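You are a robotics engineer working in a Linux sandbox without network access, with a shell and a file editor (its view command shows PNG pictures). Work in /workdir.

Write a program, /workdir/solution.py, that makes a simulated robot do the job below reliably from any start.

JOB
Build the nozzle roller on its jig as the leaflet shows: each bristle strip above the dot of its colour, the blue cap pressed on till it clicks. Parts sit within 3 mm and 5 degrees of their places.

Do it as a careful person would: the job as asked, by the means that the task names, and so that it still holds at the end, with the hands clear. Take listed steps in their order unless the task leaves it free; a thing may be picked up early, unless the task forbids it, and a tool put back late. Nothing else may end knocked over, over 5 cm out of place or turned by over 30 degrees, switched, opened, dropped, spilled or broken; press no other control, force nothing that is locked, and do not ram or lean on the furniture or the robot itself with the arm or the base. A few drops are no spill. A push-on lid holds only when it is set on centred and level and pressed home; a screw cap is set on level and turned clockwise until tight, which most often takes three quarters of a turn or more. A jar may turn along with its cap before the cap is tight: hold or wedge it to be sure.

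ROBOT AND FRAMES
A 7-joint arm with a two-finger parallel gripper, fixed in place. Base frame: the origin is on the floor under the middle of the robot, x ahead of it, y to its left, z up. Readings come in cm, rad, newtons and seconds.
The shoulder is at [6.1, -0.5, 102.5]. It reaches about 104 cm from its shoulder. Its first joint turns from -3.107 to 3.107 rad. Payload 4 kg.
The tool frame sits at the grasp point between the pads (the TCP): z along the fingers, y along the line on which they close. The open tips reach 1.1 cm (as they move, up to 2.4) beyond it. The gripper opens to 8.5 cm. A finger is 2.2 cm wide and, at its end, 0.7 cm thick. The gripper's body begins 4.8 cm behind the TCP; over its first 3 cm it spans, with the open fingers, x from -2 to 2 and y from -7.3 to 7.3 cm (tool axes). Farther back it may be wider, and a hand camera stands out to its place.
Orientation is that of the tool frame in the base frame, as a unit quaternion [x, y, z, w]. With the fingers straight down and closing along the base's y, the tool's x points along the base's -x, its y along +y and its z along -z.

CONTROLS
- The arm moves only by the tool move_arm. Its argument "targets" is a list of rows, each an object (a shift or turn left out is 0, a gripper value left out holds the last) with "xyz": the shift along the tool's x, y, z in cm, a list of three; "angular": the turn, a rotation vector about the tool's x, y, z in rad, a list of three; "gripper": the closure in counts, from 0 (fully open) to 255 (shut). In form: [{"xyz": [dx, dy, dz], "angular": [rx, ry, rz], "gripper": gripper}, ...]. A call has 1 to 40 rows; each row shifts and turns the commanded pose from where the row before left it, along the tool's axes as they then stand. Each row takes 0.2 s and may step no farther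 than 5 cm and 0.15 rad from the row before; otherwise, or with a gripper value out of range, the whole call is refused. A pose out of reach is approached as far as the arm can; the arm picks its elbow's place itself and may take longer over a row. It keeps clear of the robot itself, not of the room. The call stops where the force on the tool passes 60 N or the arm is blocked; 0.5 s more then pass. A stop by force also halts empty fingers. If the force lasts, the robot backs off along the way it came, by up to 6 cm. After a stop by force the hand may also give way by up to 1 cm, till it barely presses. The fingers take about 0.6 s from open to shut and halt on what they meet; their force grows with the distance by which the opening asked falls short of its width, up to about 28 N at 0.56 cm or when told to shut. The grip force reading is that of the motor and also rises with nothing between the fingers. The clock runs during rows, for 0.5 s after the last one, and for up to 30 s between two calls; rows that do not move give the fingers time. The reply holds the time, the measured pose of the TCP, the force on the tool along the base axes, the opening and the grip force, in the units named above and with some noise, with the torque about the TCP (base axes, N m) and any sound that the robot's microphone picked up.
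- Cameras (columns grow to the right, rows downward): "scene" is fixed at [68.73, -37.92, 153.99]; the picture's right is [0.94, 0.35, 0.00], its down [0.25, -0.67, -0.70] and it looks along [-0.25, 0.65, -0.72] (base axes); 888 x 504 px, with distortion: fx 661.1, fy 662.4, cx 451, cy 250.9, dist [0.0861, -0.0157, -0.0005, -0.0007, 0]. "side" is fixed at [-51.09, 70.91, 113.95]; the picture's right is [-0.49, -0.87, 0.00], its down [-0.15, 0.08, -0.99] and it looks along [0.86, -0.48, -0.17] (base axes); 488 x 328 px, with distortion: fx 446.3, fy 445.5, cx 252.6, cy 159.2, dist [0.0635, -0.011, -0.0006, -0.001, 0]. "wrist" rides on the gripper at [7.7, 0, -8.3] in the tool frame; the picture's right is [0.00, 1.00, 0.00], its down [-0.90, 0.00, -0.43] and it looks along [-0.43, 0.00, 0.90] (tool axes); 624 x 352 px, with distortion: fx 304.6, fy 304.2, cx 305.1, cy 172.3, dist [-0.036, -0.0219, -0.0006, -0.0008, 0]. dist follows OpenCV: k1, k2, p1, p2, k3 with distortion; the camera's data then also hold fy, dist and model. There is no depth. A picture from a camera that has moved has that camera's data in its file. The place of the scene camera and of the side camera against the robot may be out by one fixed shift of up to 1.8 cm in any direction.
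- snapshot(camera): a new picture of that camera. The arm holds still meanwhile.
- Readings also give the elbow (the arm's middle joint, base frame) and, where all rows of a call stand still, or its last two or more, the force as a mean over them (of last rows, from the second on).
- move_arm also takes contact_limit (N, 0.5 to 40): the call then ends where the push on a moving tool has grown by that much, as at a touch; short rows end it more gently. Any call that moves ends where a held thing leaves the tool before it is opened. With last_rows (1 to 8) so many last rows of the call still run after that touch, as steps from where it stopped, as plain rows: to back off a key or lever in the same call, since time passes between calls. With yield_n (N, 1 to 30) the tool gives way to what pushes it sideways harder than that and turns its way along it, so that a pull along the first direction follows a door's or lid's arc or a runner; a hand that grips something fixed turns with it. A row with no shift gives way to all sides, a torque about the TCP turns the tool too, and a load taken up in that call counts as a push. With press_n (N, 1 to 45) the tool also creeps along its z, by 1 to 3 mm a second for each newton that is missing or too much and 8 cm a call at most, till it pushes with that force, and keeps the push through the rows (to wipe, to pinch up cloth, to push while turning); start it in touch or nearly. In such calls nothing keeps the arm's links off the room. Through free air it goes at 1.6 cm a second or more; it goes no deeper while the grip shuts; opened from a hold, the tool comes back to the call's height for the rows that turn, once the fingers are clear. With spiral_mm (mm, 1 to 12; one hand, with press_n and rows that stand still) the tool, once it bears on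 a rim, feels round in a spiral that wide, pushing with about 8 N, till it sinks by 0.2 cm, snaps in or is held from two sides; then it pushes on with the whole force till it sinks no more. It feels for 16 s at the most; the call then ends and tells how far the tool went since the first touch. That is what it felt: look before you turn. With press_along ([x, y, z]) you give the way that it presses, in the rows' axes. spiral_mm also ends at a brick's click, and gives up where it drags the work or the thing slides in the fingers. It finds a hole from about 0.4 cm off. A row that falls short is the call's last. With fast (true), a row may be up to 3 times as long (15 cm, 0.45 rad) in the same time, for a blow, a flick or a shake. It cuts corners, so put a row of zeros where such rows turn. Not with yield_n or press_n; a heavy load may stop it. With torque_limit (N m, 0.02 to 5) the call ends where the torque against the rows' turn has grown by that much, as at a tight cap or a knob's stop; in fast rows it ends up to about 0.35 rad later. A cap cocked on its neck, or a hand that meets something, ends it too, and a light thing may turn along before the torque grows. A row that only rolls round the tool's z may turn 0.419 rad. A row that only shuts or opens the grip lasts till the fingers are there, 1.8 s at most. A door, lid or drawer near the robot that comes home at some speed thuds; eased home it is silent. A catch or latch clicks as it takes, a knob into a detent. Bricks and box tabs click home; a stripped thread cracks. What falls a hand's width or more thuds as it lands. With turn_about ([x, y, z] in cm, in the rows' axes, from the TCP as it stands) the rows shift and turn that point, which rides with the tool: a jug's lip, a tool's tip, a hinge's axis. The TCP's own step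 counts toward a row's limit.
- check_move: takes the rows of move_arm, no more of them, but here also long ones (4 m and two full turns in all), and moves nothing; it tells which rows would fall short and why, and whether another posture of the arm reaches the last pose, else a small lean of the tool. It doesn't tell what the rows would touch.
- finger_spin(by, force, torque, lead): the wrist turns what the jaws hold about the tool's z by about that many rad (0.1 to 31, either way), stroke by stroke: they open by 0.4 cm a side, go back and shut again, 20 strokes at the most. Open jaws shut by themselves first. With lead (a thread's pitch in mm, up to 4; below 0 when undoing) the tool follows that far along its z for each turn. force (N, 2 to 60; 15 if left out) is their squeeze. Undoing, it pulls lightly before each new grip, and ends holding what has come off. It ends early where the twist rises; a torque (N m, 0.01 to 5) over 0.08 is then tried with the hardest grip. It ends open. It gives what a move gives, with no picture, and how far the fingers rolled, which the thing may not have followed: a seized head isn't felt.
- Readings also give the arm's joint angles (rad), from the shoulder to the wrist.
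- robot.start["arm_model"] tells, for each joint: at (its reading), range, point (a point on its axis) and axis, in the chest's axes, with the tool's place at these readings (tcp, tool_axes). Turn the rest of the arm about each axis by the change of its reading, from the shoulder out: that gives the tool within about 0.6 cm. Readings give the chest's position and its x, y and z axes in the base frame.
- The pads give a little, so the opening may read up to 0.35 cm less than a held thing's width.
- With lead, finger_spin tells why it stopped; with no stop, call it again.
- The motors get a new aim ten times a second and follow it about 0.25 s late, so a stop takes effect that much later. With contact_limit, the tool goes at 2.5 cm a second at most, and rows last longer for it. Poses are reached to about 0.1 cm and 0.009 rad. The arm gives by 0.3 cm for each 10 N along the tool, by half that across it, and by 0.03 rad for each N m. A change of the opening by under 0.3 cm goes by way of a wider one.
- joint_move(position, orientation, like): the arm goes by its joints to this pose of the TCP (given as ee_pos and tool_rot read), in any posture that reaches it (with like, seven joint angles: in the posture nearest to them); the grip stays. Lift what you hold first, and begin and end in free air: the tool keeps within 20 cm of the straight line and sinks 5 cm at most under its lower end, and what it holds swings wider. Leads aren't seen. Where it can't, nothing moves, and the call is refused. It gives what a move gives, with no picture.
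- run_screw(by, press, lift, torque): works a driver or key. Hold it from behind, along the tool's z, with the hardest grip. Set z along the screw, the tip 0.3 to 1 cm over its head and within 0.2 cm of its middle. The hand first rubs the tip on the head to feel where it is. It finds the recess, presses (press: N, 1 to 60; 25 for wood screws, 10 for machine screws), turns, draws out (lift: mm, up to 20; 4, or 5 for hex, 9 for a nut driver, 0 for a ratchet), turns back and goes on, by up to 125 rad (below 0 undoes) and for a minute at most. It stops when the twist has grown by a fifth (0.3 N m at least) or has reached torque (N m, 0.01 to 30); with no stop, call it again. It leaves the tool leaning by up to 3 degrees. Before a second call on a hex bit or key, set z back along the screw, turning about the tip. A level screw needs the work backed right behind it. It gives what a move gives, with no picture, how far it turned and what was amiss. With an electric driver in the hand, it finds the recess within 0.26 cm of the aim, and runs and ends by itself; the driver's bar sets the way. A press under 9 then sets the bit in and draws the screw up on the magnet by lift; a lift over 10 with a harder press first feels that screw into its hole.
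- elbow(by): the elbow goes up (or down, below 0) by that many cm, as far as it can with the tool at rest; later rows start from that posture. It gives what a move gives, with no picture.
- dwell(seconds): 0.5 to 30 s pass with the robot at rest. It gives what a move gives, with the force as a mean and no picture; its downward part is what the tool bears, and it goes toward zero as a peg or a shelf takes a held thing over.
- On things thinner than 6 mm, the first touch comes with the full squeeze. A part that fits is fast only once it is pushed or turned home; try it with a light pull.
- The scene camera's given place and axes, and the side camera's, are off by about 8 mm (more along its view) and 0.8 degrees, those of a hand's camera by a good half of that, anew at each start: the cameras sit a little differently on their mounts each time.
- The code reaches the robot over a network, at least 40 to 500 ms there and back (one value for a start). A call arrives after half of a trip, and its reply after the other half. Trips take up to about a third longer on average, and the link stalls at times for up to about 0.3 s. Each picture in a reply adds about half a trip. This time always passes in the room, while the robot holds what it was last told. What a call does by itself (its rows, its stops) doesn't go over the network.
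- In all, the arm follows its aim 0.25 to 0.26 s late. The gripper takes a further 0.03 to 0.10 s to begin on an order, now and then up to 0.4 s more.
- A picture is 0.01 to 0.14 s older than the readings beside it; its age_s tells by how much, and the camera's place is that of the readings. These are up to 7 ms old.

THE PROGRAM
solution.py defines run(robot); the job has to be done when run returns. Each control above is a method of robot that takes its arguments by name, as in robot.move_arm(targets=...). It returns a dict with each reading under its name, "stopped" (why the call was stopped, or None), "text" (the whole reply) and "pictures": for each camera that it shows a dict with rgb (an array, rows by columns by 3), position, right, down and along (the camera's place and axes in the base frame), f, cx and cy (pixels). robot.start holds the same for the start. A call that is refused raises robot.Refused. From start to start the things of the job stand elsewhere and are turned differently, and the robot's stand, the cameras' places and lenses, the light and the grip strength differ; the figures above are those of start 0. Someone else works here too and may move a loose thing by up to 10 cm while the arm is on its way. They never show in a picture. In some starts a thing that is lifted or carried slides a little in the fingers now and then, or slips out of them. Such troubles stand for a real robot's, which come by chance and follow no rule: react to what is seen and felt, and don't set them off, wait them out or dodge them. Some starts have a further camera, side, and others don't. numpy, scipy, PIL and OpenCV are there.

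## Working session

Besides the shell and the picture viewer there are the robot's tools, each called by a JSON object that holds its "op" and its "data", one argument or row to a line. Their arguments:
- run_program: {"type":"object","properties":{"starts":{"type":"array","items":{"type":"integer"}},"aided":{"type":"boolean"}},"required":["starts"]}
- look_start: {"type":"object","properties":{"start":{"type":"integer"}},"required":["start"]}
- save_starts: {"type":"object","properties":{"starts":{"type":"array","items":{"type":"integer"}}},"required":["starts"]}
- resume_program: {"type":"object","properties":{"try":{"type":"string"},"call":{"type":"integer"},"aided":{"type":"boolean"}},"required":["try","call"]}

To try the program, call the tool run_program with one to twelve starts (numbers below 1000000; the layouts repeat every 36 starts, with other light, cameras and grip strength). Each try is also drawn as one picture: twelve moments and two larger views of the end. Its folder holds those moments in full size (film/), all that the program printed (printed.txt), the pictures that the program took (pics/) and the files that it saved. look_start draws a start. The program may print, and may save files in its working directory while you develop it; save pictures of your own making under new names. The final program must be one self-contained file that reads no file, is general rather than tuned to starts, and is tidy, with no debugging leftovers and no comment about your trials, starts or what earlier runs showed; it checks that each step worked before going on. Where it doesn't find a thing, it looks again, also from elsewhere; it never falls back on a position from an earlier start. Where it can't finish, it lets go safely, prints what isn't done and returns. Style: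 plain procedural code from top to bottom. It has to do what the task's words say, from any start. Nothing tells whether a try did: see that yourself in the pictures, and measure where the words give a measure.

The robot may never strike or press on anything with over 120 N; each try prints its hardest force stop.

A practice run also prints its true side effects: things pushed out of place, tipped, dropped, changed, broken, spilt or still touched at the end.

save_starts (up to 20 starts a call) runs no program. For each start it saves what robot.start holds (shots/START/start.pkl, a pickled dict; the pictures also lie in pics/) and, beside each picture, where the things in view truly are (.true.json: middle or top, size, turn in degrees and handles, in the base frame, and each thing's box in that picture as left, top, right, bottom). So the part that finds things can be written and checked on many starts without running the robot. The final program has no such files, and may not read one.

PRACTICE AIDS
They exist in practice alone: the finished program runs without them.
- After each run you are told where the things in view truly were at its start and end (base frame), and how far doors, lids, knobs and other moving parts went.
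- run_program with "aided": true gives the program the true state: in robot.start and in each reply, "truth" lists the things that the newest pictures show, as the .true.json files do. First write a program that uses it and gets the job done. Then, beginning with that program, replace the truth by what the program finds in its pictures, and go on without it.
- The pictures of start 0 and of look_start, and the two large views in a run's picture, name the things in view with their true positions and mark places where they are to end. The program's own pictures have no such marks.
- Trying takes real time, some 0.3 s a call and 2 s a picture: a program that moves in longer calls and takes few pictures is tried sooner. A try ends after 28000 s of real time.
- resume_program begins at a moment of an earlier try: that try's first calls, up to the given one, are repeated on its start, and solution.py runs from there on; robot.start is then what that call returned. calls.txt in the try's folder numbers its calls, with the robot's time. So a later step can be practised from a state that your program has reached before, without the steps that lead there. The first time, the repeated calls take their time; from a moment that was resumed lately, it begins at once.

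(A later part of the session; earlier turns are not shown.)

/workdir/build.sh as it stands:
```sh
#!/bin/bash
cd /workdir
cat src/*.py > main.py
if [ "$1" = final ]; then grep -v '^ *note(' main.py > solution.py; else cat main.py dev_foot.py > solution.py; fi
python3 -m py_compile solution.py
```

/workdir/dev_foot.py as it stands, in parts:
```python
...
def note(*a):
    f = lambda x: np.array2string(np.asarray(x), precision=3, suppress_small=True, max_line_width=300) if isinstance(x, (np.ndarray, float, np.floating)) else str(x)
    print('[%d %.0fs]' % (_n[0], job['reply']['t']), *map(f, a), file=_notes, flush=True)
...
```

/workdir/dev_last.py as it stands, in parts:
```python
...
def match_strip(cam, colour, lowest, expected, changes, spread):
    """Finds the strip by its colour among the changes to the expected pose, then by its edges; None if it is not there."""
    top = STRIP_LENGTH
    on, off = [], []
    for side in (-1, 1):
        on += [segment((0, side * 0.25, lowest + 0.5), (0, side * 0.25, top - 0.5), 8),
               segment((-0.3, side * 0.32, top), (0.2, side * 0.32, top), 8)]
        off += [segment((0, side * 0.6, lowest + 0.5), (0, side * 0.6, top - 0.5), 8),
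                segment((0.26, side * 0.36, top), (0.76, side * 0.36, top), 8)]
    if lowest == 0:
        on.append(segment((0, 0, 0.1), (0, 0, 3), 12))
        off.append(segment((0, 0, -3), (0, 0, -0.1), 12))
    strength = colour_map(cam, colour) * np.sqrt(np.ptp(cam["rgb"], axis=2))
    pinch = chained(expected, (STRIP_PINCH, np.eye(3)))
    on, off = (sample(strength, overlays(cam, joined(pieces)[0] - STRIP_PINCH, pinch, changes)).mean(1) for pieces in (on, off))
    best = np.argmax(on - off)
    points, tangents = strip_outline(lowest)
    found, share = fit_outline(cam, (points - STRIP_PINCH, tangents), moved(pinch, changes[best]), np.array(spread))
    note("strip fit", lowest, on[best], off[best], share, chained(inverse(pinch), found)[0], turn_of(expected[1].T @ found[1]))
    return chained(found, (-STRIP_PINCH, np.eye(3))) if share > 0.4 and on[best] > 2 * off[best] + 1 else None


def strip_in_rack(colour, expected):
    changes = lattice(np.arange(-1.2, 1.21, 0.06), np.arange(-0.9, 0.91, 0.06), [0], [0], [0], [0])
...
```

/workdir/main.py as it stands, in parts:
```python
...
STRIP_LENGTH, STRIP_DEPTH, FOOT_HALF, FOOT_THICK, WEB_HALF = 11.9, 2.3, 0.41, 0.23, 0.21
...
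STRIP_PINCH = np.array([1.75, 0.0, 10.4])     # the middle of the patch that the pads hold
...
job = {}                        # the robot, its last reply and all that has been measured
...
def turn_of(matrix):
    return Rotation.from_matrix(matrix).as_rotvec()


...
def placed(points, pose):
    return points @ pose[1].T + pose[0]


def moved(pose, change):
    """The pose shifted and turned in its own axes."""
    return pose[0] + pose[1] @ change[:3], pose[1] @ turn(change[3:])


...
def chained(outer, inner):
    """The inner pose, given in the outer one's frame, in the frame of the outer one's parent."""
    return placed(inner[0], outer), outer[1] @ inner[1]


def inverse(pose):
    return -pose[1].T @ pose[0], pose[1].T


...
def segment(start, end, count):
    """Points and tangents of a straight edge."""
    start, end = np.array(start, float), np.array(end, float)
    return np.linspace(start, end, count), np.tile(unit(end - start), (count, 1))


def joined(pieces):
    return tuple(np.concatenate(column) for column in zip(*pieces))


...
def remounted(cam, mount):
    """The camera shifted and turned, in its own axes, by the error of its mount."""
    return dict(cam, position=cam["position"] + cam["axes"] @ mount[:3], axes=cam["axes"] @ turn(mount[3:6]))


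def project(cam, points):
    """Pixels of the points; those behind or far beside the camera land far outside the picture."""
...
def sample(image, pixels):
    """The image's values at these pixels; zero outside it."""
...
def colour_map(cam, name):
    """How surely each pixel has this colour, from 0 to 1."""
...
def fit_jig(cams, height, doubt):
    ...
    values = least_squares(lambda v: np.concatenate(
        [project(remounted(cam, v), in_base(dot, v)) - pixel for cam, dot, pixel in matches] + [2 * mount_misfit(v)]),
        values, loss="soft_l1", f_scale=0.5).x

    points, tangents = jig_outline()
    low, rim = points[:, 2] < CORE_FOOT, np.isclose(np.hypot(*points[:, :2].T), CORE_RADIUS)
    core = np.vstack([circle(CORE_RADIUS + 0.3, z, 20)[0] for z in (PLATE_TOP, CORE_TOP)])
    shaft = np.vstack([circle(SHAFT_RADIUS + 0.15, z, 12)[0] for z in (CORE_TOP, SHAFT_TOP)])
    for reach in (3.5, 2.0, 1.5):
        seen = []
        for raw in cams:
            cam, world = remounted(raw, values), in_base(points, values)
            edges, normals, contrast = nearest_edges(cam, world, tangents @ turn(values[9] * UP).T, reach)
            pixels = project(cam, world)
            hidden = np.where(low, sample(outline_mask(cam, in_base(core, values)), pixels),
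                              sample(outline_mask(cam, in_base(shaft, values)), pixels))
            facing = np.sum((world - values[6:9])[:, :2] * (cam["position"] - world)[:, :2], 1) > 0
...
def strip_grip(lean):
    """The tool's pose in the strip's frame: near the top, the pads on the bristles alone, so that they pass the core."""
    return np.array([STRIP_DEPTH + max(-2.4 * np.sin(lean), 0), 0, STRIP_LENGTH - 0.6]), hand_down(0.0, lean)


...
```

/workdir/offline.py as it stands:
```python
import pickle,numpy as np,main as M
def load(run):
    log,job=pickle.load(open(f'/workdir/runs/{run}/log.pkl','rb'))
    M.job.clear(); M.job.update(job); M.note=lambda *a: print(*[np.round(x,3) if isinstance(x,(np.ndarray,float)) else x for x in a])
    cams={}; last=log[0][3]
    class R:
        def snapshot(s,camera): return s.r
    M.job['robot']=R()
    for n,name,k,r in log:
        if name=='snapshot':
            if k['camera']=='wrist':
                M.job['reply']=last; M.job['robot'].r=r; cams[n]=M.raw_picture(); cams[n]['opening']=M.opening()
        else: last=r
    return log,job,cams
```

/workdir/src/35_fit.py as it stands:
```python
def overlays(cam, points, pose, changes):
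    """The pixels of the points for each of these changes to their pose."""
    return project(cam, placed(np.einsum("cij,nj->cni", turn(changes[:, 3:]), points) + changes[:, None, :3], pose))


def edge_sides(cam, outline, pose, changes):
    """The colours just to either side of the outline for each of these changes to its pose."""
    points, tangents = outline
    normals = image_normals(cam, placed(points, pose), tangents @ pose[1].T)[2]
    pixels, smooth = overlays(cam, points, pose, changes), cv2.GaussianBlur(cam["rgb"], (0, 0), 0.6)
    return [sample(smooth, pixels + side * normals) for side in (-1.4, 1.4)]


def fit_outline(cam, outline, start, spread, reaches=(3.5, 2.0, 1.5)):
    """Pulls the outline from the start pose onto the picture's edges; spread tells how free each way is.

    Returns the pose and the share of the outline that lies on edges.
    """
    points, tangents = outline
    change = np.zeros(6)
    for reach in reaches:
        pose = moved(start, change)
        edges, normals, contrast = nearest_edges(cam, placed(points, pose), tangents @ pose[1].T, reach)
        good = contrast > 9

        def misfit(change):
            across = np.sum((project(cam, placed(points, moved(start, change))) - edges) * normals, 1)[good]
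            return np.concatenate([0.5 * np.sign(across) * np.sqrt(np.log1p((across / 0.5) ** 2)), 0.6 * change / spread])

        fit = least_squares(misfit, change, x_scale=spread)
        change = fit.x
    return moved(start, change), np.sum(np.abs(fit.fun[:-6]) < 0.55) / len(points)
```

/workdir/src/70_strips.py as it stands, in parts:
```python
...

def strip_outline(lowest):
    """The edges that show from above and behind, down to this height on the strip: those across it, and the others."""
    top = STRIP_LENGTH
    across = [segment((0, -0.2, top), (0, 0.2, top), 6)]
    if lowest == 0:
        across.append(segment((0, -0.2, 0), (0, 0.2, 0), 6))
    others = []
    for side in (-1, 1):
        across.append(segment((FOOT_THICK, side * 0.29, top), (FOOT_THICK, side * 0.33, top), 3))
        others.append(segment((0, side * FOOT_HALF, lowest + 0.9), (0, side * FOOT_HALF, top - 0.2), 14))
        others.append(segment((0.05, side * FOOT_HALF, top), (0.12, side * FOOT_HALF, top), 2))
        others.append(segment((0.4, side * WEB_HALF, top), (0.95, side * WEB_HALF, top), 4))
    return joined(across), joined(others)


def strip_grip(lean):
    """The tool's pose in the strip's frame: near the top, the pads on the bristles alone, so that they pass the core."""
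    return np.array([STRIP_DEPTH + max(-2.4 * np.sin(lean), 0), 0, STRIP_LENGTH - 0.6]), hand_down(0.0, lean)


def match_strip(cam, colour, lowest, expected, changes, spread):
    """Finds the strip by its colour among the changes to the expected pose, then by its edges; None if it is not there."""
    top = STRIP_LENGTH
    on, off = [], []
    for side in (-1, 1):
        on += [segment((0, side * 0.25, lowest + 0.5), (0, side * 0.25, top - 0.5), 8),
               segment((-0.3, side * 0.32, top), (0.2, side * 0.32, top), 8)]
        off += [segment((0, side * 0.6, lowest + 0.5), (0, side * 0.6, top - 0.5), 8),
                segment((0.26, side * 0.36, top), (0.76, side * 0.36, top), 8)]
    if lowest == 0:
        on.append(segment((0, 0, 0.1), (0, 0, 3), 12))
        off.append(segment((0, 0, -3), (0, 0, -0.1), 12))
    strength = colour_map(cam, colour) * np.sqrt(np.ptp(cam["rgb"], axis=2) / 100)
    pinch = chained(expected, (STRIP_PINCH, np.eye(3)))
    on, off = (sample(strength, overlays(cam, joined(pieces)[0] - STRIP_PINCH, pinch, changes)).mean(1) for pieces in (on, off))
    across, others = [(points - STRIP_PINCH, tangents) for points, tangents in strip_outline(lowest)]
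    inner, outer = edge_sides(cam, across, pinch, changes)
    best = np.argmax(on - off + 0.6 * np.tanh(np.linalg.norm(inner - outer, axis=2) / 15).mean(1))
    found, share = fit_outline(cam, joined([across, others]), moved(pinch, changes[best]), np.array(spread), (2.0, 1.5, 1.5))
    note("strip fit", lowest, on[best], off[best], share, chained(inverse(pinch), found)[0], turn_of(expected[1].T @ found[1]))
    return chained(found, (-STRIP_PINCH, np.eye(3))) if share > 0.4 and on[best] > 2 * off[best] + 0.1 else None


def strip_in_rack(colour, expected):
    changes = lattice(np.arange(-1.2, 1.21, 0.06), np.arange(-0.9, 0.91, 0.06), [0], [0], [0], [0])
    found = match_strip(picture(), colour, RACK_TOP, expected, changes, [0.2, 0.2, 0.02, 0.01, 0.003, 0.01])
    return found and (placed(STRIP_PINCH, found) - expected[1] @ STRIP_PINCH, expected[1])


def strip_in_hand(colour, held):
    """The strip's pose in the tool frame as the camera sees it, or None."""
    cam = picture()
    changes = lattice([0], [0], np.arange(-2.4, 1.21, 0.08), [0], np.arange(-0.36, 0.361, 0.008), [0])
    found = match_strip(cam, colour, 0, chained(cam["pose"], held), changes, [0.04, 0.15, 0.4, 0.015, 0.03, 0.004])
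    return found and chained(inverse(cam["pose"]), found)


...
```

```bash
cd /workdir && cat src/80_discs.py src/90_run.py; cat sm.sh; cat u28.py
```

```text
# ---------------------------------------------------------------- the round parts
# A round part's frame lies in the middle of its underside, z up.

def ring_score(cam, name, cells):
    """For each cell of the bench plan: how well this part shows there (0 to 1), and whether the cell is in view."""
    radius, height = DISCS[name]["radius"], DISCS[name]["height"]
    top, foot = (project(cam, on_bench(cells + level * UP)) for level in (height, 0))

    def ring(plan, radius):
        return np.array([np.roll(plan, tuple(offset), (0, 1))
                         for offset in np.round(circle(radius / PLAN_STEP, 0, 16)[0][:, :2]).astype(int)])

    light = np.log(cam["rgb"].mean(2) + 5)
    grey = np.clip((45 - np.ptp(cam["rgb"], axis=2)) / 15, 0, 1)
    cross = cv2.getStructuringElement(cv2.MORPH_CROSS, (3, 3))
    likeness = {"guard": colour_map(cam, "red"), "cap": colour_map(cam, "blue"), "pulley": light / 0.14,
                "bearing": (0.6 * cv2.dilate(light, cross) - 1.6 * cv2.erode(light, cross)) / 0.6}[name]
    upper, lower = sample(likeness, top), sample(likeness, foot)
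    inner = ring(upper, 0.7 * radius)
    contrast = np.clip(inner - np.minimum(ring(upper, radius + 0.45), ring(lower, radius + 0.45)), 0, 1)
    if name in ("pulley", "bearing"):
        contrast *= ring(sample(grey, top), 0.7 * radius) * ring(sample(grey, foot), radius + 0.45)
    clear = unhidden(cam, [other for other in job["blocks"] if other not in (*DISCS, "wall", "beyond")])
    visible = ring(sample(clear, top), 0.7 * radius) * ring(sample(clear, foot), radius + 0.45) > 0.5
    score = np.sort(np.where(visible, contrast, 1), 0)[1:6].mean(0)
    if name == "pulley":
        score *= np.clip((inner.mean(0) - upper) / 1.8, 0, 1)
    return score, visible.mean(0) > 0.6


def disc_places(cams, name):
    """(score, place in the jig's frame) of the spots where this part may lie, the likeliest first."""
    steps = np.arange(-34, 34, PLAN_STEP)
    cells = lattice(steps, steps, [0]).reshape(len(steps), -1, 3)
    scores, views = np.array([ring_score(cam, name, cells) for cam in cams]).swapaxes(0, 1)
    score = cv2.GaussianBlur(np.sum(scores * views, 0) / np.maximum(views.sum(0), min(len(cams), 1.7)), (0, 0), 0.8)
    if len(cams) > 1:
        score *= 0.4 + 0.6 * over_bench(cams, cells)
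    found = []
    while score.max() > 0.2 and len(found) < 4:
        close = np.linalg.norm(cells - cells.reshape(-1, 3)[np.argmax(score)], axis=2) < 2
        weights = close * np.maximum(score - 0.85 * score.max(), 0)
        found.append((score.max(), np.tensordot(weights, cells, 2) / weights.sum()))
        score[close] = 0
    return found


def note_disc(name, place):
    job["blocks"][name] = block(place, DISCS[name]["height"], radius=DISCS[name]["radius"] + 0.1)


def find_discs(names, misses):
    """Looks over the bench until all these parts show clearly; spots where a close look failed count for less."""
    cams = []
    for camera_at in ((-8, -14), (-8, 14), (5, -8), (4, 16), (-20, 0), (8, -22), (-16, -24), (-16, 24)):
        cams.append(overview(camera_at))
        if len(cams) > 1:
            best = {name: max([(score * 0.7 ** sum(np.linalg.norm(spot - miss) < 1.5 for miss in misses), spot)
                               for score, spot in disc_places(cams, name)], key=lambda found: found[0], default=(0, None))
                    for name in names}
            if min(score for score, _ in best.values()) > 0.9 - 0.07 * len(cams):
                break
    note("discs", len(cams), {name: (round(float(s), 2), p is not None and p.round(1).tolist()) for name, (s, p) in best.items()})
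    for name, (score, spot) in best.items():
        job["blocks"].pop(name, None)
        if score > 0.25:
            note_disc(name, spot)


def disc_outline(name, facing):
    """The edges of a round part that show to a camera in this direction (in the part's frame)."""
    radius, height = DISCS[name]["radius"], DISCS[name]["height"]
    if name == "bearing":
        inner, outer = circle(SEAL_INNER, SEAL_TOP, 24), circle(SEAL_OUTER, SEAL_TOP, 24)
        return joined([(inner[0], -inner[1]), outer])
    arc = facing + np.radians(np.linspace(-80, 80, 21))
    pieces = [(radius * toward(arc), toward(arc + np.pi / 2)),
              (height * UP - radius * toward(arc), toward(arc - np.pi / 2))]
    return joined(pieces if name == "cap" else pieces + [circle(BORE_RADIUS, height, 14)])


def match_disc(cam, name, expected, changes, spread):
    """Finds the part's outline among the changes to the expected pose; returns the pose and how well it shows."""
    points, tangents = disc_outline(name, bearing_of(placed(cam["position"], inverse(expected))))
    smooth = cv2.GaussianBlur(cam["rgb"], (0, 0), 0.6)
    inner, outer = (sample(smooth, overlays(cam, points + side * np.cross(tangents, UP), expected, changes))
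                    for side in (-0.08, 0.08))
    if name == "bearing":
        scores = np.tanh(np.log((outer.mean(2) + 5) / (inner.mean(2) + 5)) / 0.4).mean(1)
    else:
        scores = np.tanh(np.linalg.norm(inner - outer, axis=2) / 40).mean(1)
    found, share = fit_outline(cam, (points, tangents), moved(expected, changes[np.argmax(scores)]), np.array(spread))
    note("disc fit", name, scores.max(), share, chained(inverse(expected), found)[0], turn_of(expected[1].T @ found[1]))
    return found, min(share, scores.max())


def disc_grip(name, lean):
    """The tool's pose in the part's frame, the fingertips just above its underside."""
    axes = hand_down(0.0, lean)
    return (0.15 + 1.1 * abs(np.sin(lean))) * UP - fingertip(2 * DISCS[name]["radius"]) * axes[:, 2], axes


def plan_pick(name, place):
    """Heading, lean and opening that give the most room to take the part at this place, or None."""
    diameter = 2 * DISCS[name]["radius"]
    best = np.inf, None
    for width in (diameter + 1.4, diameter + 0.7):
        body = hand_points(width)
        for heading, lean in lattice(np.radians(np.arange(-180, 180, 10)), np.radians(np.arange(-25, 26, 5))):
            pose = chained((place, turn(heading * UP)), disc_grip(name, lean))
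            reach = min(spare_reach(pose), spare_reach(raised(pose, LOOK_HEIGHT)))
            cost = (5 * abs(lean) + max(abs(wrist_roll(pose)) - 2.5, 0) + 0.5 * max(1.5 - reach, 0) + 0.8 * (width < diameter + 1)
                    + 0.05 * abs(wrist_roll(pose) - job["reply"]["joint angles"][6]))
            if reach > -0.5 and cost < best[0]:
                room = min(gap(raised(pose, height), body, [name], bench=False) for height in (0, LOOK_HEIGHT / 2, LOOK_HEIGHT))
                cost += 3 * max(1.2 - room, 0) + 0.6 * (not in_sight(name, place, raised(pose, LOOK_HEIGHT)))
                if room > 0.15 and cost < best[0]:
                    best = cost, (heading, lean, width)
    note("plan", name, in_jig(place), best)
    return best[1]


def in_sight(name, place, pose):
    """Whether the camera, with the tool at this pose, sees the whole of the part at this place."""
    eye = placed(CAMERA_PLACE, pose)
    rim = place + circle(DISCS[name]["radius"], 0.3, 8)[0]
    return gap((ORIGIN, np.eye(3)), np.linspace(eye, rim, 40).reshape(-1, 3), [name], bench=False) > 0


def close_look(name, spot, grasp, heading):
    """The pose of the part at or near this spot, seen from above its grasp; None if it does not show."""
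    body = hand_points(opening())
    views = [raised((grasp[0] + ahead * toward(heading), grasp[1]), LOOK_HEIGHT + higher)
             for ahead, higher in ((0, 0), (2.5, 0), (5, 0), (5, 4))]
    clear = [view for view in views if in_sight(name, on_bench(spot), view) and gap(view, body) > 1 and spare_reach(view) > -0.4]
    if not travel((clear + views)[0]):
        return None
    cam = picture()
    spots = [spot] + [place for score, place in disc_places([cam], name) if score > 0.5 and np.linalg.norm(place - spot) < 12]
    changes = lattice(*[np.arange(-0.8, 0.81, 0.04)] * 2, [0], [0], [0], [0])
    part, quality = max((match_disc(cam, name, (on_bench(place), turn(heading * UP)), changes, [0.2, 0.2, 0.01, 0.001, 0.001, 0.001])
                         for place in spots), key=lambda found: found[1])
    return part if quality > 0.35 else None


def take_disc(name, spot):
    """Takes the part that lies at or near this spot; returns its pose in the tool frame, or None."""
    diameter = 2 * DISCS[name]["radius"]
    for _ in range(3):
        plan = plan_pick(name, on_bench(spot))
        if plan is None:
            return None
        heading, lean, width = plan
        grip = disc_grip(name, lean)
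        set_opening(width)
        part = close_look(name, spot, chained((on_bench(spot), turn(heading * UP)), grip), heading)
        if part is None:
            return None
        spot, before = in_jig(part[0]), spot
        note_disc(name, spot)
        if np.linalg.norm(spot - before) < 0.7:
            break
    goal = chained(part, grip)[0]
    shift(goal + LOOK_HEIGHT * UP - where(ORIGIN), 1.5)
    shift(goal + (DISCS[name]["height"] + 1.0) * UP - where(ORIGIN), 1.5, rest=1)
    if not home_in(ORIGIN, goal, 2, 4):
        shift(0.12 * UP, rest=1)
    if where(ORIGIN)[2] < goal[2] + 0.3:
        send([{"gripper": 255}, {}, {}])
    note("gripped", opening(), job["reply"]["ft_force"], where(ORIGIN) - goal)
    if not diameter - 0.4 < opening() < diameter + 0.2:
        set_opening(width)
        shift(LOOK_HEIGHT * UP, 1.5)
        return None
    held = chained(inverse(tool_pose()), part)[0] * [1, 0, 1], inverse(grip)[1]
    shift(2 * UP, 1.0)
    return held


def shaft_pose(held):
    """The held part's pose on the top of the shaft, turned so that arm and hand have the most room."""
    body = hand_points(opening())

    def cost(part):
        poses = [chained(moved(part, np.array([out, 0, up, 0, 0, 0])), inverse(held)) for out, up in ((2.6, 1.5), (0, -3))]
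        return (max(2 - min(map(spare_reach, poses)), 0) + max(abs(wrist_roll(poses[0])) - 2.4, 0)
                + max(3 - gap(poses[0], body), 0) + 0.05 * abs(wrist_roll(poses[0]) - job["reply"]["joint angles"][6]))

    return min(((job["origin"] + SHAFT_TOP * UP, turn(heading * UP)) for heading in np.radians(np.arange(0, 360, 15))), key=cost)


def thread_disc(name, held):
    """Brings the held part onto the shaft; returns its pose in the tool frame, or None if it is gone."""
    radius, height, seat = (DISCS[name][key] for key in ("radius", "height", "seat"))
    body = np.vstack([circle(radius, level, 12)[0] for level in (0, height)])
    top = shaft_pose(held)
    enough = min(SHAFT_TOP - seat - 0.45, 1.0)
    for attempt in range(5):
        travel(chained(moved(top, np.array([radius + 0.5, 0, 1.2, 0, 0, 0])), inverse(held)), placed(body, held))
        if opening() < 2 * radius - 0.5:
            return None
        cam = picture()
        part, share = match_disc(cam, name, chained(cam["pose"], held), lattice(np.arange(-0.8, 0.81, 0.03), np.arange(-0.12, 0.13, 0.04), [0], [0], [0], [0]),
                                 [0.2, 0.1, 0.03, 0.003, 0.01, 0.001])
        if share > 0.3:
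            held = chained(inverse(cam["pose"]), part)
        shift(top[0] + UP - where(held[0]), 1.0, rest=1)
        if home_in(held[0], top[0] + 0.15 * UP, 3, 3):
            lower(held[0], top[0][2] - enough - 0.2, 0.15, 5)
        depth = top[0][2] - where(held[0])[2]
        note("depth", depth, top[1].T @ (where(held[0]) - top[0]), top[1].T @ job["reply"]["ft_force"])
        if depth < enough and (depth > -0.15 or attempt > 0):
            send([{}] * 3, press_n=8, spiral_mm=3, press_along=(tool_pose()[1].T @ -UP).tolist())
            note("spiral", top[1].T @ (where(held[0]) - top[0]))
            lower(held[0], top[0][2] - enough - 0.2, 0.15, 5)
        if top[0][2] - where(held[0])[2] > enough:
            return held
        held = held[0] + tool_pose()[1].T @ (min(depth, 0.1) * UP), held[1]
        shift((top[0][2] + 1.2 - where(held[0])[2]) * UP, 0.5)
    need(False, f"the {name} does not go onto the shaft")


def seat_disc(name, held):
    """Lets the held part down the shaft; tells whether its top is then felt where it belongs."""
    radius, height, seat = (DISCS[name][key] for key in ("radius", "height", "seat"))
    job["heard"] = ""
    held = thread_disc(name, held)
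    if held:
        slide_down(held[0], job["origin"][2] + seat, 0.15)
    set_opening(2 * radius + 1.6)
    rise_to(SHAFT_TOP + 4.5)
    top = job["origin"] + (seat + height) * UP
    proud = feel_top(top, heading_now(), 0.0 if name == "cap" else 2 * SHAFT_RADIUS + 0.5)
    if proud < -0.2:
        note("! disc lost", name)
        rise_to(SHAFT_TOP + 4.5)
        return False
    if name == "cap":
        press_cap(top)
    else:
        need(proud < 0.25, f"the {name} is stuck above its seat")
    rise_to(SHAFT_TOP + 4.5)
    job["blocks"][f"fitted {name}"] = block((0, 0), seat + height, radius=radius)
    return True


def press_cap(top):
    """Presses on the cap with the shut fingertips, harder each time, until it has clicked and lies home."""
    for force in (15, 25, 40):
        send([{}] * 8, press_n=force)
        proud = where(fingertip(0) * UP)[2] - top[2]
        clicked = "snap" in job["heard"] or "click" in job["heard"]
        note("press", force, proud, job["reply"]["ft_force"])
        if clicked and proud < 0.07:
            return
    need(clicked and proud < 0.25, "the cap did not click home")


def fit_discs():
    names = list(DISCS)
    for index, name in enumerate(names):
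        misses, done = [], False
        for _ in range(8):
            if name not in job["blocks"]:
                find_discs(names[index:], misses)
            if name in job["blocks"]:
                spot = job["blocks"][name]["middle"]
                held = take_disc(name, spot)
                del job["blocks"][name]
                misses += [] if held else [spot]
                done = bool(held) and seat_disc(name, held)
            if done:
                break
        need(done, f"the {name} could not be fitted")


def run(robot):
    job.clear()
    job.update(robot=robot, reply=robot.start, heard="", mount=np.zeros(6))
    measure_arm(robot.start)
    survey(calibrate(find_jig()))
    fit_strips()
    fit_discs()
#!/bin/bash
# compact anomaly summary of runs
for d in /workdir/runs/$1*; do python3 /workdir/sm.py $d; done
from offline import *
import glob,re,sys
rows=[]; ims=[]
import cv2
for d in sorted(sum((glob.glob(f'runs/{p}*') for p in sys.argv[1:]),[])):
    run=d[5:]; log,job,cams=load(run); out=[]
    for l in open(d+'/notes.txt'):
        m=re.match(r'\[(\d+) \d+s\] take (\d) (\w+) \[(.*?)\]',l)
        if m: idx=int(m[2]); col=m[3]; lean=-float(m[4].split()[1])
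        m=re.match(r'\[(\d+) \d+s\] strip fit 3.6 \S+ \S+ \S+ \[(.*?)\]',l)
        if m:
            c=M.remounted(cams[int(m[1])],job['mount']); M.picture=lambda: c
            exp=(M.on_bench(job['strips'][idx][1]+[0,1.0,0.6]),job['axes']@M.turn(-np.pi/2*M.UP)); got=[]; M.note=lambda *a: got.append(a)
            M.strip_in_rack(col,exp); fix=got[0][5][0]-float(m[2].split()[0])*('012' not in run or 1); out.append(f'({fix:.2f})')
        m=re.match(r'\[(\d+) \d+s\] gripped.*\[(.*?)\]$',l)
        if m:
            Rt=M.Rotation.from_quat(log[int(m[1])][3]['tool_rot']).as_matrix(); err=Rt.T@np.array(m[2].split(),float)*[1,0,1]
            g=M.inverse(M.strip_grip(lean)); held=(g[0]-err+g[1]@[fix,0,0],g[1])
        m=re.match(r'\[(\d+) \d+s\] strip fit 0 ',l)
        if m:
            c=M.remounted(cams[int(m[1])],job['mount']); M.picture=lambda: c
            got=[]; M.note=lambda *a: got.append(a)
            h=M.strip_in_hand(col,held)
            a=got[0]; out.append(f"{col[0]}{a[5][2]:.2f}/{a[6][1]*1000:.0f}"+('' if h else 'X')); rows.append((a[2],a[3],a[4],a[5][2],a[6][1]))
            pose=M.chained(c['pose'],h); parts=[]
            for P,hh in (([0,0,0],12),([0.15,0,11.9],12)):
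                u,v=np.round(M.project(c,M.placed(np.array(P),M.chained(c['pose'],held)))).astype(int)
                s=5; im=cv2.resize(np.clip(c['rgb']*1.2,0,255).astype(np.uint8)[v-hh:v+hh,u-16:u+16],None,fx=s,fy=s,interpolation=cv2.INTER_CUBIC)
                for p in M.project(c,M.placed(M.joined(M.strip_outline(0))[0],pose)): cv2.circle(im,(int((p[0]-u+16.5)*s),int((p[1]-v+hh+.5)*s)),1,(255,0,255),-1)
                parts.append(im)
            im=np.vstack(parts); cv2.putText(im,out[-1],(2,12),0,0.45,(0,255,255)); ims.append(im)
    print(run,' '.join(out))
rows=np.array(rows); print('min on',rows[:,0].min(),'max off/on',(rows[:,1]/rows[:,0]).max(),'min share',rows[:,2].min(),'z',np.median(rows[:,3]),rows[:,3].std())
import cam as C, cv2
C.save(C.grid(ims,8),'a')
```

```bash
cd /workdir && cat ed.py offline.py && python3 - <<'E'
from ed import *
import re
s=open('src/70_strips.py').read()
old=s[s.index('    strength = colour_map(cam, colour) * np.sqrt'):s.index('def strip_in_rack')]
new='''    strength = colour_map(cam, colour) * np.sqrt(np.ptp(cam["rgb"], axis=2))
    pinch = chained(expected, (STRIP_PINCH, np.eye(3)))
    on, off = (sample(strength, overlays(cam, joined(pieces)[0] - STRIP_PINCH, pinch, changes)).mean(1) for pieces in (on, off))
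    best = np.argmax(on - off)
    points, tangents = strip_outline(lowest)
    found, share = fit_outline(cam, (points - STRIP_PINCH, tangents), moved(pinch, changes[best]), np.array(spread))
    note("strip fit", lowest, on[best], off[best], share, chained(inverse(pinch), found)[0], turn_of(expected[1].T @ found[1]))
    return chained(found, (-STRIP_PINCH, np.eye(3))) if share > 0.4 and on[best] > 2 * off[best] + 1 else None


'''
s=s.replace(old,new)
old=s[s.index('def strip_outline'):s.index('def strip_grip')]
new='''def strip_outline(lowest):
    """The edges that show from above and behind, down to this height on the strip."""
    top = STRIP_LENGTH
    pieces = [segment((0, -0.2, top), (0, 0.2, top), 6)]
    if lowest == 0:
        pieces.append(segment((0, -0.2, 0), (0, 0.2, 0), 6))
    for side in (-1, 1):
        pieces += [segment((FOOT_THICK, side * 0.29, top), (FOOT_THICK, side * 0.33, top), 3),
                   segment((0, side * FOOT_HALF, lowest + 0.9), (0, side * FOOT_HALF, top - 0.2), 14),
                   segment((0.05, side * FOOT_HALF, top), (0.12, side * FOOT_HALF, top), 2),
                   segment((0.4, side * WEB_HALF, top), (0.95, side * WEB_HALF, top), 4)]
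    return joined(pieces)


'''
s=s.replace(old,new)
s=s.replace("np.arange(-2.4, 1.21, 0.08), [0], np.arange(-0.36","np.arange(-2.4, 1.21, 0.6), [0], np.arange(-0.36")
s=s.replace("[0.04, 0.15, 0.4, 0.015, 0.03, 0.004]","[0.06, 0.15, 0.12, 0.015, 0.03, 0.004]")
open('src/70_strips.py','w').write(s)
s=open('src/35_fit.py').read()
old=s[s.index('def edge_sides'):s.index('def fit_outline')]
s=s.replace(old,'').replace("spread, reaches=(3.5, 2.0, 1.5)):","spread):").replace("for reach in reaches:","for reach in (3.5, 2.0, 1.5):")
open('src/35_fit.py','w').write(s)
E
sed -i 's/M.joined(M.strip_outline(0))\[0\]/M.strip_outline(0)[0]/' u28.py; ./build.sh; rm -f v/a.png; python3 u28.py 018 017 015
```

```text
def sub(p,a,b):
    p='/workdir/src/'+p; s=open(p).read(); assert a in s,(p,a); open(p,'w').write(s.replace(a,b))
def between(p,a,b,new):
    p='/workdir/src/'+p; s=open(p).read(); i=s.index(a); j=s.index(b,i) if b else len(s); open(p,'w').write(s[:i]+new+s[j:])
import pickle,numpy as np,main as M
def load(run):
    log,job=pickle.load(open(f'/workdir/runs/{run}/log.pkl','rb'))
    M.job.clear(); M.job.update(job); M.note=lambda *a: print(*[np.round(x,3) if isinstance(x,(np.ndarray,float)) else x for x in a])
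    cams={}; last=log[0][3]
    class R:
        def snapshot(s,camera): return s.r
    M.job['robot']=R()
    for n,name,k,r in log:
        if name=='snapshot':
            if k['camera']=='wrist':
                M.job['reply']=last; M.job['robot'].r=r; cams[n]=M.raw_picture(); cams[n]['opening']=M.opening()
        else: last=r
    return log,job,cams
015_start1 (-0.00) y0.03/-4 (0.01) y0.05/-2 y0.03/-2 (-0.00) g0.01/-5 (-0.00) g-0.09/-13
015_start11 (-0.01) y-0.05/-1 (-0.02) y0.02/1 (-0.00) g-0.05/-13 (-0.01) g-0.01/3
015_start15 (0.02) y-0.03/-38 (0.00) y-0.02/1 (0.00) g-0.07/-19 g-0.05/-19 (-0.00) g-0.02/3
015_start24 (-0.00) y0.02/-5 (-0.03) y0.06/-2 y-0.08/-11 (-0.02) g0.04/-1 (-0.00) g-0.08/0
015_start28 (-0.00) y-0.05/5 (-0.03) y0.01/4 (-0.00) g-0.04/-2 (-0.00) g-0.06/4
015_start7 (-0.00)Traceback (most recent call last):
  File "/workdir/u28.py", line 6, in <module>
    run=d[5:]; log,job,cams=load(run); out=[]
                            ~~~~^^^^^
  File "/workdir/offline.py", line 3, in load
    log,job=pickle.load(open(f'/workdir/runs/{run}/log.pkl','rb'))
                        ~~~~^^^^^^^^^^^^^^^^^^^^^^^^^^^^^^^^^^^^^
FileNotFoundError: [Errno 2] No such file or directory: '/workdir/runs/017_start11/log.pkl'
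```

```bash
cd /workdir && ls runs | tr '\n' ' '; rm -f v/a.png; python3 u28.py 018 015
```

```text
002_start1 004_start0 005_start0 006_start0 007_start0 008_start0 009_start0 010_start0 010_start21 010_start3 010_start9 011_start17 011_start24 011_start3 011_start31 012_start0 012_start24 012_start30 013_start24 014_start24 015_start1 015_start11 015_start15 015_start24 015_start28 015_start7 016_start15 017_start11 018_start15 018_start28 018_start35 018_start43 018_start7 018_start79 019_start2 019_start4 015_start1 (-0.00) y0.03/-4 (0.01) y0.05/-2 y0.03/-2 (-0.00) g0.01/-5 (-0.00) g-0.09/-13
015_start11 (-0.01) y-0.05/-1 (-0.02) y0.02/1 (-0.00) g-0.05/-13 (-0.01) g-0.01/3
015_start15 (0.02) y-0.03/-38 (0.00) y-0.02/1 (0.00) g-0.07/-19 g-0.05/-19 (-0.00) g-0.02/3
015_start24 (-0.00) y0.02/-5 (-0.03) y0.06/-2 y-0.08/-11 (-0.02) g0.04/-1 (-0.00) g-0.08/0
015_start28 (-0.00) y-0.05/5 (-0.03) y0.01/4 (-0.00) g-0.04/-2 (-0.00) g-0.06/4
015_start7 (-0.00)
018_start15 (0.00) y0.01/-1 (0.11) y-0.04/8 (0.00) g-0.11/-12 (-0.00) g-0.00/1 g-0.01/-0 g-0.09/-15 g-0.01/-0
018_start28 (-0.01) y-0.10/2 (-0.01) y-0.11/-9 (0.00) g0.03/-6 (-0.09) g0.00/-0
018_start35 (-0.02) y-0.05/-12 (-0.00) y0.05/-0 (-0.00) g0.07/-2 (-0.01) g-0.08/-16 g0.07/-4
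018_start43 (0.00) y0.07/-8 (-0.00) y-0.02/-22 (-0.00) g0.06/-7 (-0.01) g0.08/-10 g0.04/-9
018_start7 (-0.00) y-0.02/-3 (-0.00) y-0.04/-10 (0.00) g0.06/-10 (0.00) g0.07/0
018_start79 (-0.00) y0.11/-12 (-0.00) y0.04/-6 (-0.01) g0.04/-30 (-0.00) g0.03/-3
min on 5.3637189865112305 max off/on 0.10933967426789148 min share 0.5172413793103449 z -0.004967292128313261 0.05511170281856547
```

View /workdir/v/a.png

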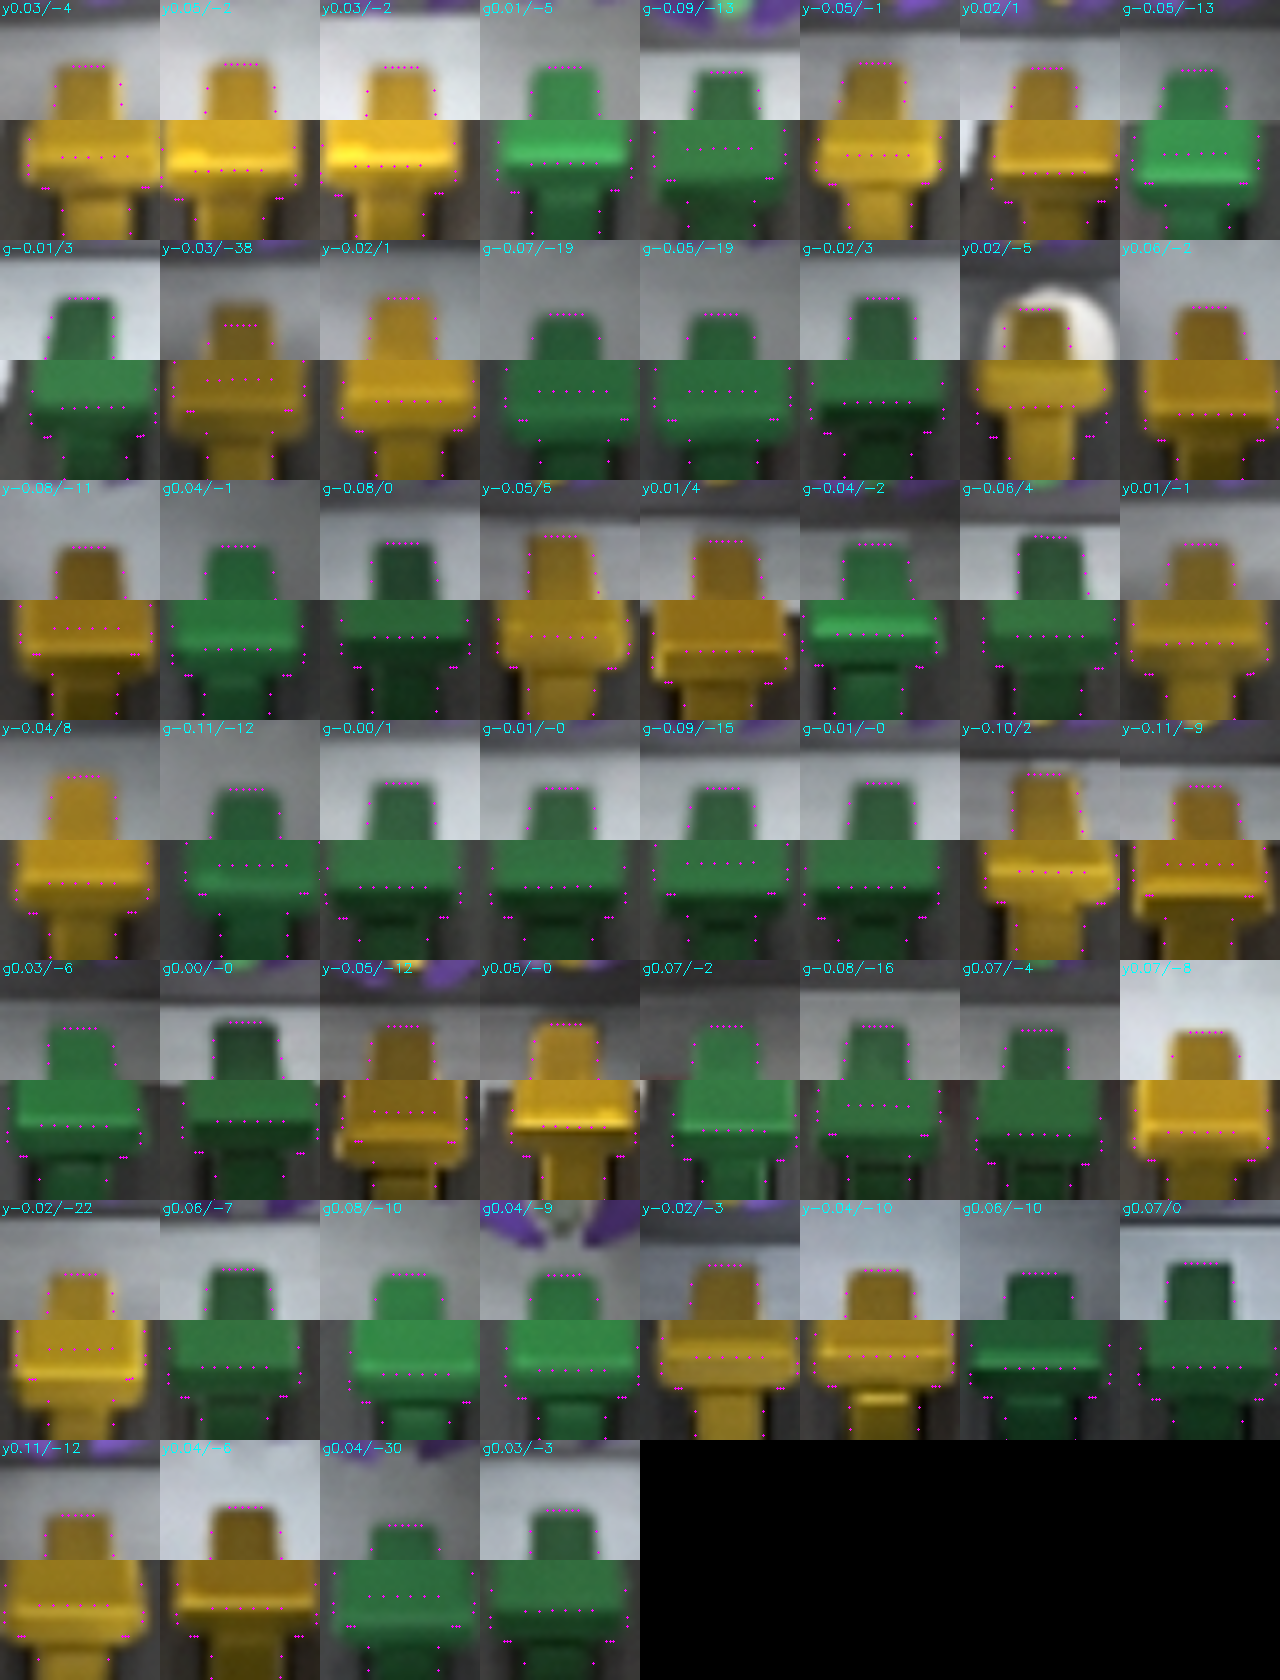

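```bash
cd /workdir && grep -h -E "strip fit 0|depth|slid|take" runs/018_start79/notes.txt runs/018_start43/notes.txt runs/015_start15/notes.txt | grep -v disc | cut -c1-150 | head -90
```

```text
[27 54s] take 0 yellow [0. 0. 0.] [np.float64(18.9), np.float64(17.2), np.float64(1.8), np.float64(5.6)]
[37 82s] strip fit 0 8.421 0.24 0.696 [-0.015 -0.048  0.15 ] [-0.002 -0.01  -0.001]
[42 90s] depth 1.407 [ 0.045  0.035 -1.407] [0.565 0.567 0.3  ]
[43 96s] slid 0.144 [-1.2, -0.2, 4.2] 0.39
[51 108s] take 1 yellow [ 0.    -0.105  0.   ] [np.float64(4.4), np.float64(3.1), np.float64(1.1), np.float64(4.9)]
[61 130s] strip fit 0 8.89 0.21 0.768 [-0.003  0.032 -0.178] [ 0.001 -0.012 -0.   ]
[66 138s] depth 1.306 [ 0.045  0.038 -1.306] [ 0.144 -1.272 -0.6  ]
[67 144s] slid -0.21 [-0.4, 0.5, -0.1] 0.4
[74 155s] take 2 green [ 0.    -0.105  0.   ] [np.float64(14.2), np.float64(12.7), np.float64(1.1), np.float64(4.9)]
[85 184s] strip fit 0 6.748 0.128 0.679 [-0.005 -0.007  0.144] [ 0.004 -0.016 -0.   ]
[90 192s] depth 1.282 [-0.001  0.047 -1.282] [ 0.849 -0.281  0.6  ]
[91 199s] slid 0.108 [-0.6, -1.0, 3.6] 0.44
[98 210s] take 3 green [0. 0. 0.] [np.float64(9.2), np.float64(7.8), np.float64(4.0), np.float64(8.0)]
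[109 236s] strip fit 0 6.134 0.147 0.768 [ 0.018 -0.015  0.043] [-0.    -0.004 -0.   ]
[114 244s] depth 1.15 [-0.052  0.058 -1.15 ] [ 0.422  0.991 -1.2  ]
[115 251s] slid 0.02 [-0.3, 0.4, 1.1] 0.43
[150 318s] depth 1.215 [-0.02  -0.017 -1.215] [-0.354 -0.495 -0.7  ]
[151 323s] slid 0.005 [-0.1, 0.1, 0.1] 4.15
[175 364s] depth 1.325 [-0.     0.023 -1.325] [-1.344  0.495  0.   ]
[176 368s] slid 0.036 [0.7, 0.3, 5.5] 2.76
[201 415s] depth 1.158 [ 0.046  0.026 -1.158] [-0.297  0.335 -0.4  ]
[202 417s] slid -0.018 [0.2, 0.2, 0.7] 2.16
[226 464s] depth 1.312 [-0.039 -0.004 -1.312] [-0.3  0.5  0.8]
[227 466s] slid 0.138 [0.0, 0.2, 0.5] 3.04
[27 58s] take 0 yellow [ 0.    -0.105  0.   ] [np.float64(19.1), np.float64(17.4), np.float64(1.2), np.float64(5.0)]
[37 84s] strip fit 0 10.252 0.072 0.946 [ 0.002 -0.005  0.077] [ 0.004 -0.009 -0.001]
[42 92s] depth 1.403 [-0.016 -0.019 -1.403] [0.141 0.142 0.2  ]
[43 99s] slid 0.049 [-0.1, 0.4, 0.5] 0.43
[50 111s] take 1 yellow [0. 0. 0.] [np.float64(4.3), np.float64(3.0), np.float64(1.8), np.float64(5.7)]
[60 135s] strip fit 0 10.279 0.296 0.786 [ 0.01  -0.003  0.129] [ 0.   -0.01 -0.  ]
[65 143s] depth 1.316 [-0.013 -0.053 -1.316] [-0.142  0.282 -1.4  ]
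[66 150s] slid 0.116 [-0.9, -0.2, 0.6] 0.38
[73 161s] take 2 green [0. 0. 0.] [np.float64(14.1), np.float64(12.5), np.float64(4.0), np.float64(8.0)]
[83 185s] strip fit 0 6.134 0.021 0.786 [ 0.001 -0.042  0.098] [-0.    -0.009 -0.   ]
[88 194s] depth 1.322 [-0.028  0.013 -1.322] [ 0.282  0.142 -0.3  ]
[89 200s] slid 0.098 [-0.3, 0.5, 0.2] 0.4
[96 212s] take 3 green [ 0.    -0.105  0.   ] [np.float64(9.4), np.float64(7.9), np.float64(1.1), np.float64(4.9)]
[107 242s] strip fit 0 7.049 0.474 0.857 [-0.007  0.091 -0.131] [ 0.001 -0.018 -0.001]
[112 248s] strip fit 0 7.505 0.004 0.911 [ 0.01  -0.038  0.156] [-0.002  0.009 -0.001]
[117 257s] depth 1.377 [ 0.003 -0.038 -1.377] [-0.425  0.14  -0.2  ]
[118 260s] slid 6.433 [-0.3, -0.2, 1.4] 0.41
[120 266s] slid 0.026 [-3.9, -2.8, 4.9] 0.41
[159 349s] depth 1.13 [ 0.044 -0.012 -1.13 ] [ 0.323  0.431 -0.8  ]
[160 354s] slid 0.03 [0.2, -0.5, 5.5] 4.09
[185 401s] depth 1.183 [ 0.031 -0.062 -1.183] [-0.391  1.244 -0.1  ]
[186 405s] slid 0.007 [-0.9, 0.7, 0.6] 2.78
[210 447s] depth 0.148 [-0.012  0.062 -0.148] [ 1.385 -0.146  2.2  ]
[212 452s] slid -0.008 [0.2, 0.0, 0.3] 2.17
[236 500s] depth 1.283 [ 0.062  0.038 -1.283] [ 0.523 -0.792 -0.5  ]
[237 502s] slid 0.107 [-1.0, 0.0, 5.2] 3.09
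[26 49s] take 0 yellow [0. 0. 0.] [np.float64(19.1), np.float64(17.4), np.float64(2.6), np.float64(6.5)]
[36 75s] strip fit 0 8.382 0.172 0.75 [-0.003 -0.006  0.18 ] [-0.005 -0.004 -0.   ]
[41 83s] depth 1.397 [-0.03  -0.033 -1.397] [ 0.286 -0.989 -0.8  ]
[42 89s] slid 0.153 [0.7, 0.0, 0.3] 0.4
[48 98s] take 1 yellow [0. 0. 0.] [np.float64(4.4), np.float64(3.1), np.float64(1.5), np.float64(5.3)]
[58 120s] strip fit 0 10.144 0.155 0.929 [ 0.     0.03  -0.022] [ 0.001  0.001 -0.001]
[63 127s] depth 1.323 [-0.014  0.017 -1.323] [ 0.211  0.354 -0.4  ]
[64 134s] slid -0.063 [0.3, 0.5, 0.8] 0.38
[70 143s] take 2 green [ 0.    -0.105  0.   ] [np.float64(14.1), np.float64(12.6), np.float64(2.1), np.float64(6.0)]
[81 169s] strip fit 0 6.201 0.053 0.893 [0.008 0.055 0.066] [-0.001 -0.009 -0.   ]
[83 171s] strip fit 0 6.61 0.107 0.946 [ 0.021 -0.039 -0.003] [-0.001  0.    -0.   ]
[88 178s] depth 1.276 [ 0.027  0.049 -1.276] [0.563 0.85  0.3  ]
[89 184s] slid 0.046 [-0.3, 0.6, 0.4] 0.4
[95 194s] take 3 green [0. 0. 0.] [np.float64(9.3), np.float64(7.9), np.float64(5.1), np.float64(9.1)]
[106 220s] strip fit 0 5.912 0.011 0.821 [ 0.009 -0.025  0.035] [ 0.003  0.001 -0.   ]
[111 227s] depth 1.316 [-0.017 -0.011 -1.316] [0.353 0.213 1.   ]
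[112 234s] slid 0.064 [-0.4, -0.5, -0.1] 0.4
[137 280s] depth 1.287 [-0.008  0.022 -1.287] [ 0.012  0.728 -0.9  ]
[138 282s] slid 0.003 [-1.0, -0.5, 4.1] 4.
[156 312s] depth 0.145 [ 0.027  0.025 -0.145] [ 1.3 -0.2  0.5]
[158 323s] slid -0.023 [-0.3, -0.6, 4.2] 2.79
[176 352s] depth 1.228 [ 0.017  0.035 -1.228] [-0.831 -0.398  0.8  ]
[177 353s] slid -0.008 [-0.2, -0.1, 4.5] 2.18
[195 383s] depth 1.048 [-0.034  0.01  -1.048] [-0.283  0.283  0.1  ]
[196 385s] slid 0.103 [-0.1, -0.2, 1.4] 3.06
```

```bash
cd /workdir && cat > u29.py <<'E'
from offline import *
import cv2,re,glob,sys
for d in sorted(sum((glob.glob(f'runs/{p}*') for p in sys.argv[1:]),[])):
    run=d[5:]; log,job,cams=load(run)
    for l in open(d+'/notes.txt'):
        m=re.match(r'\[(\d+) \d+s\] take (\d) (\w+) \[(.*?)\]',l)
        if m: idx=int(m[2]); col=m[3]; lean=-float(m[4].split()[1])
        m=re.match(r'\[(\d+) \d+s\] strip fit 0 ',l)
        if m and col=='yellow':
            c=M.remounted(cams[int(m[1])],job['mount']); g=M.inverse(M.strip_grip(lean))
            P=M.project(c,M.placed(np.array([[0,0,z] for z in (-2,1.5,3,8)]),M.chained(c['pose'],g)))
            hsv=cv2.cvtColor(M.sample(c['rgb'],P)[None],cv2.COLOR_RGB2HSV)[0]
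            print(run,m[1],' | '.join(f'{h:.0f} {s:.2f} {v:.0f}' for h,s,v in hsv), job['balance'].round(2))
E
python3 u29.py 018 015
```

```text
015_start1 36 225 0.04 87 | 44 0.72 127 | 44 0.74 143 | 45 0.77 148 [0.98 0.99 1.02]
015_start1 58 212 0.04 154 | 43 0.77 148 | 45 0.79 173 | 46 0.81 180 [0.98 0.99 1.02]
015_start1 60 206 0.04 159 | 43 0.77 161 | 45 0.79 174 | 45 0.81 194 [0.98 0.99 1.02]
015_start11 37 225 0.04 68 | 45 0.71 111 | 46 0.74 128 | 47 0.78 150 [1. 1. 1.]
015_start11 59 223 0.06 69 | 43 0.71 117 | 43 0.74 122 | 44 0.78 146 [1. 1. 1.]
015_start15 36 225 0.06 65 | 44 0.69 90 | 45 0.74 94 | 46 0.78 105 [0.98 0.98 1.04]
015_start15 58 203 0.05 101 | 44 0.77 129 | 44 0.78 147 | 44 0.81 150 [0.98 0.98 1.04]
015_start24 37 240 0.05 54 | 45 0.72 98 | 46 0.74 116 | 46 0.79 126 [1. 1. 1.]
015_start24 59 204 0.07 136 | 42 0.75 99 | 42 0.77 113 | 43 0.83 122 [1. 1. 1.]
015_start24 61 204 0.07 131 | 43 0.74 86 | 43 0.77 105 | 43 0.82 118 [1. 1. 1.]
015_start28 37 241 0.05 58 | 45 0.74 104 | 44 0.76 118 | 45 0.79 125 [0.95 1.   1.04]
015_start28 59 262 0.05 51 | 43 0.73 95 | 42 0.74 116 | 43 0.81 118 [0.95 1.   1.04]
018_start15 37 211 0.05 98 | 44 0.69 95 | 45 0.73 104 | 45 0.77 112 [0.98 0.98 1.04]
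018_start15 60 208 0.07 74 | 44 0.78 129 | 44 0.78 140 | 45 0.82 148 [0.98 0.98 1.04]
018_start28 38 219 0.04 60 | 45 0.73 105 | 44 0.77 119 | 45 0.78 130 [0.95 1.   1.04]
018_start28 61 232 0.05 62 | 42 0.74 103 | 42 0.74 119 | 43 0.80 125 [0.95 1.   1.04]
018_start35 38 273 0.03 51 | 44 0.69 85 | 44 0.71 86 | 44 0.76 105 [0.97 1.01 1.02]
018_start35 61 308 0.01 41 | 43 0.76 124 | 43 0.76 141 | 45 0.81 152 [0.97 1.01 1.02]
018_start43 37 200 0.07 171 | 44 0.75 118 | 43 0.76 136 | 44 0.82 147 [0.94 1.   1.06]
018_start43 60 206 0.07 104 | 45 0.74 121 | 46 0.76 135 | 46 0.79 142 [0.94 1.   1.06]
018_start7 37 216 0.11 60 | 45 0.70 90 | 46 0.70 101 | 46 0.75 105 [1.02 1.02 0.97]
018_start7 60 210 0.13 146 | 45 0.73 101 | 45 0.75 114 | 45 0.79 127 [1.02 1.02 0.97]
018_start79 37 234 0.06 56 | 44 0.72 104 | 45 0.74 113 | 45 0.77 127 [0.93 1.   1.08]
018_start79 61 210 0.08 152 | 44 0.72 90 | 44 0.75 99 | 44 0.81 110 [0.93 1.   1.08]
```

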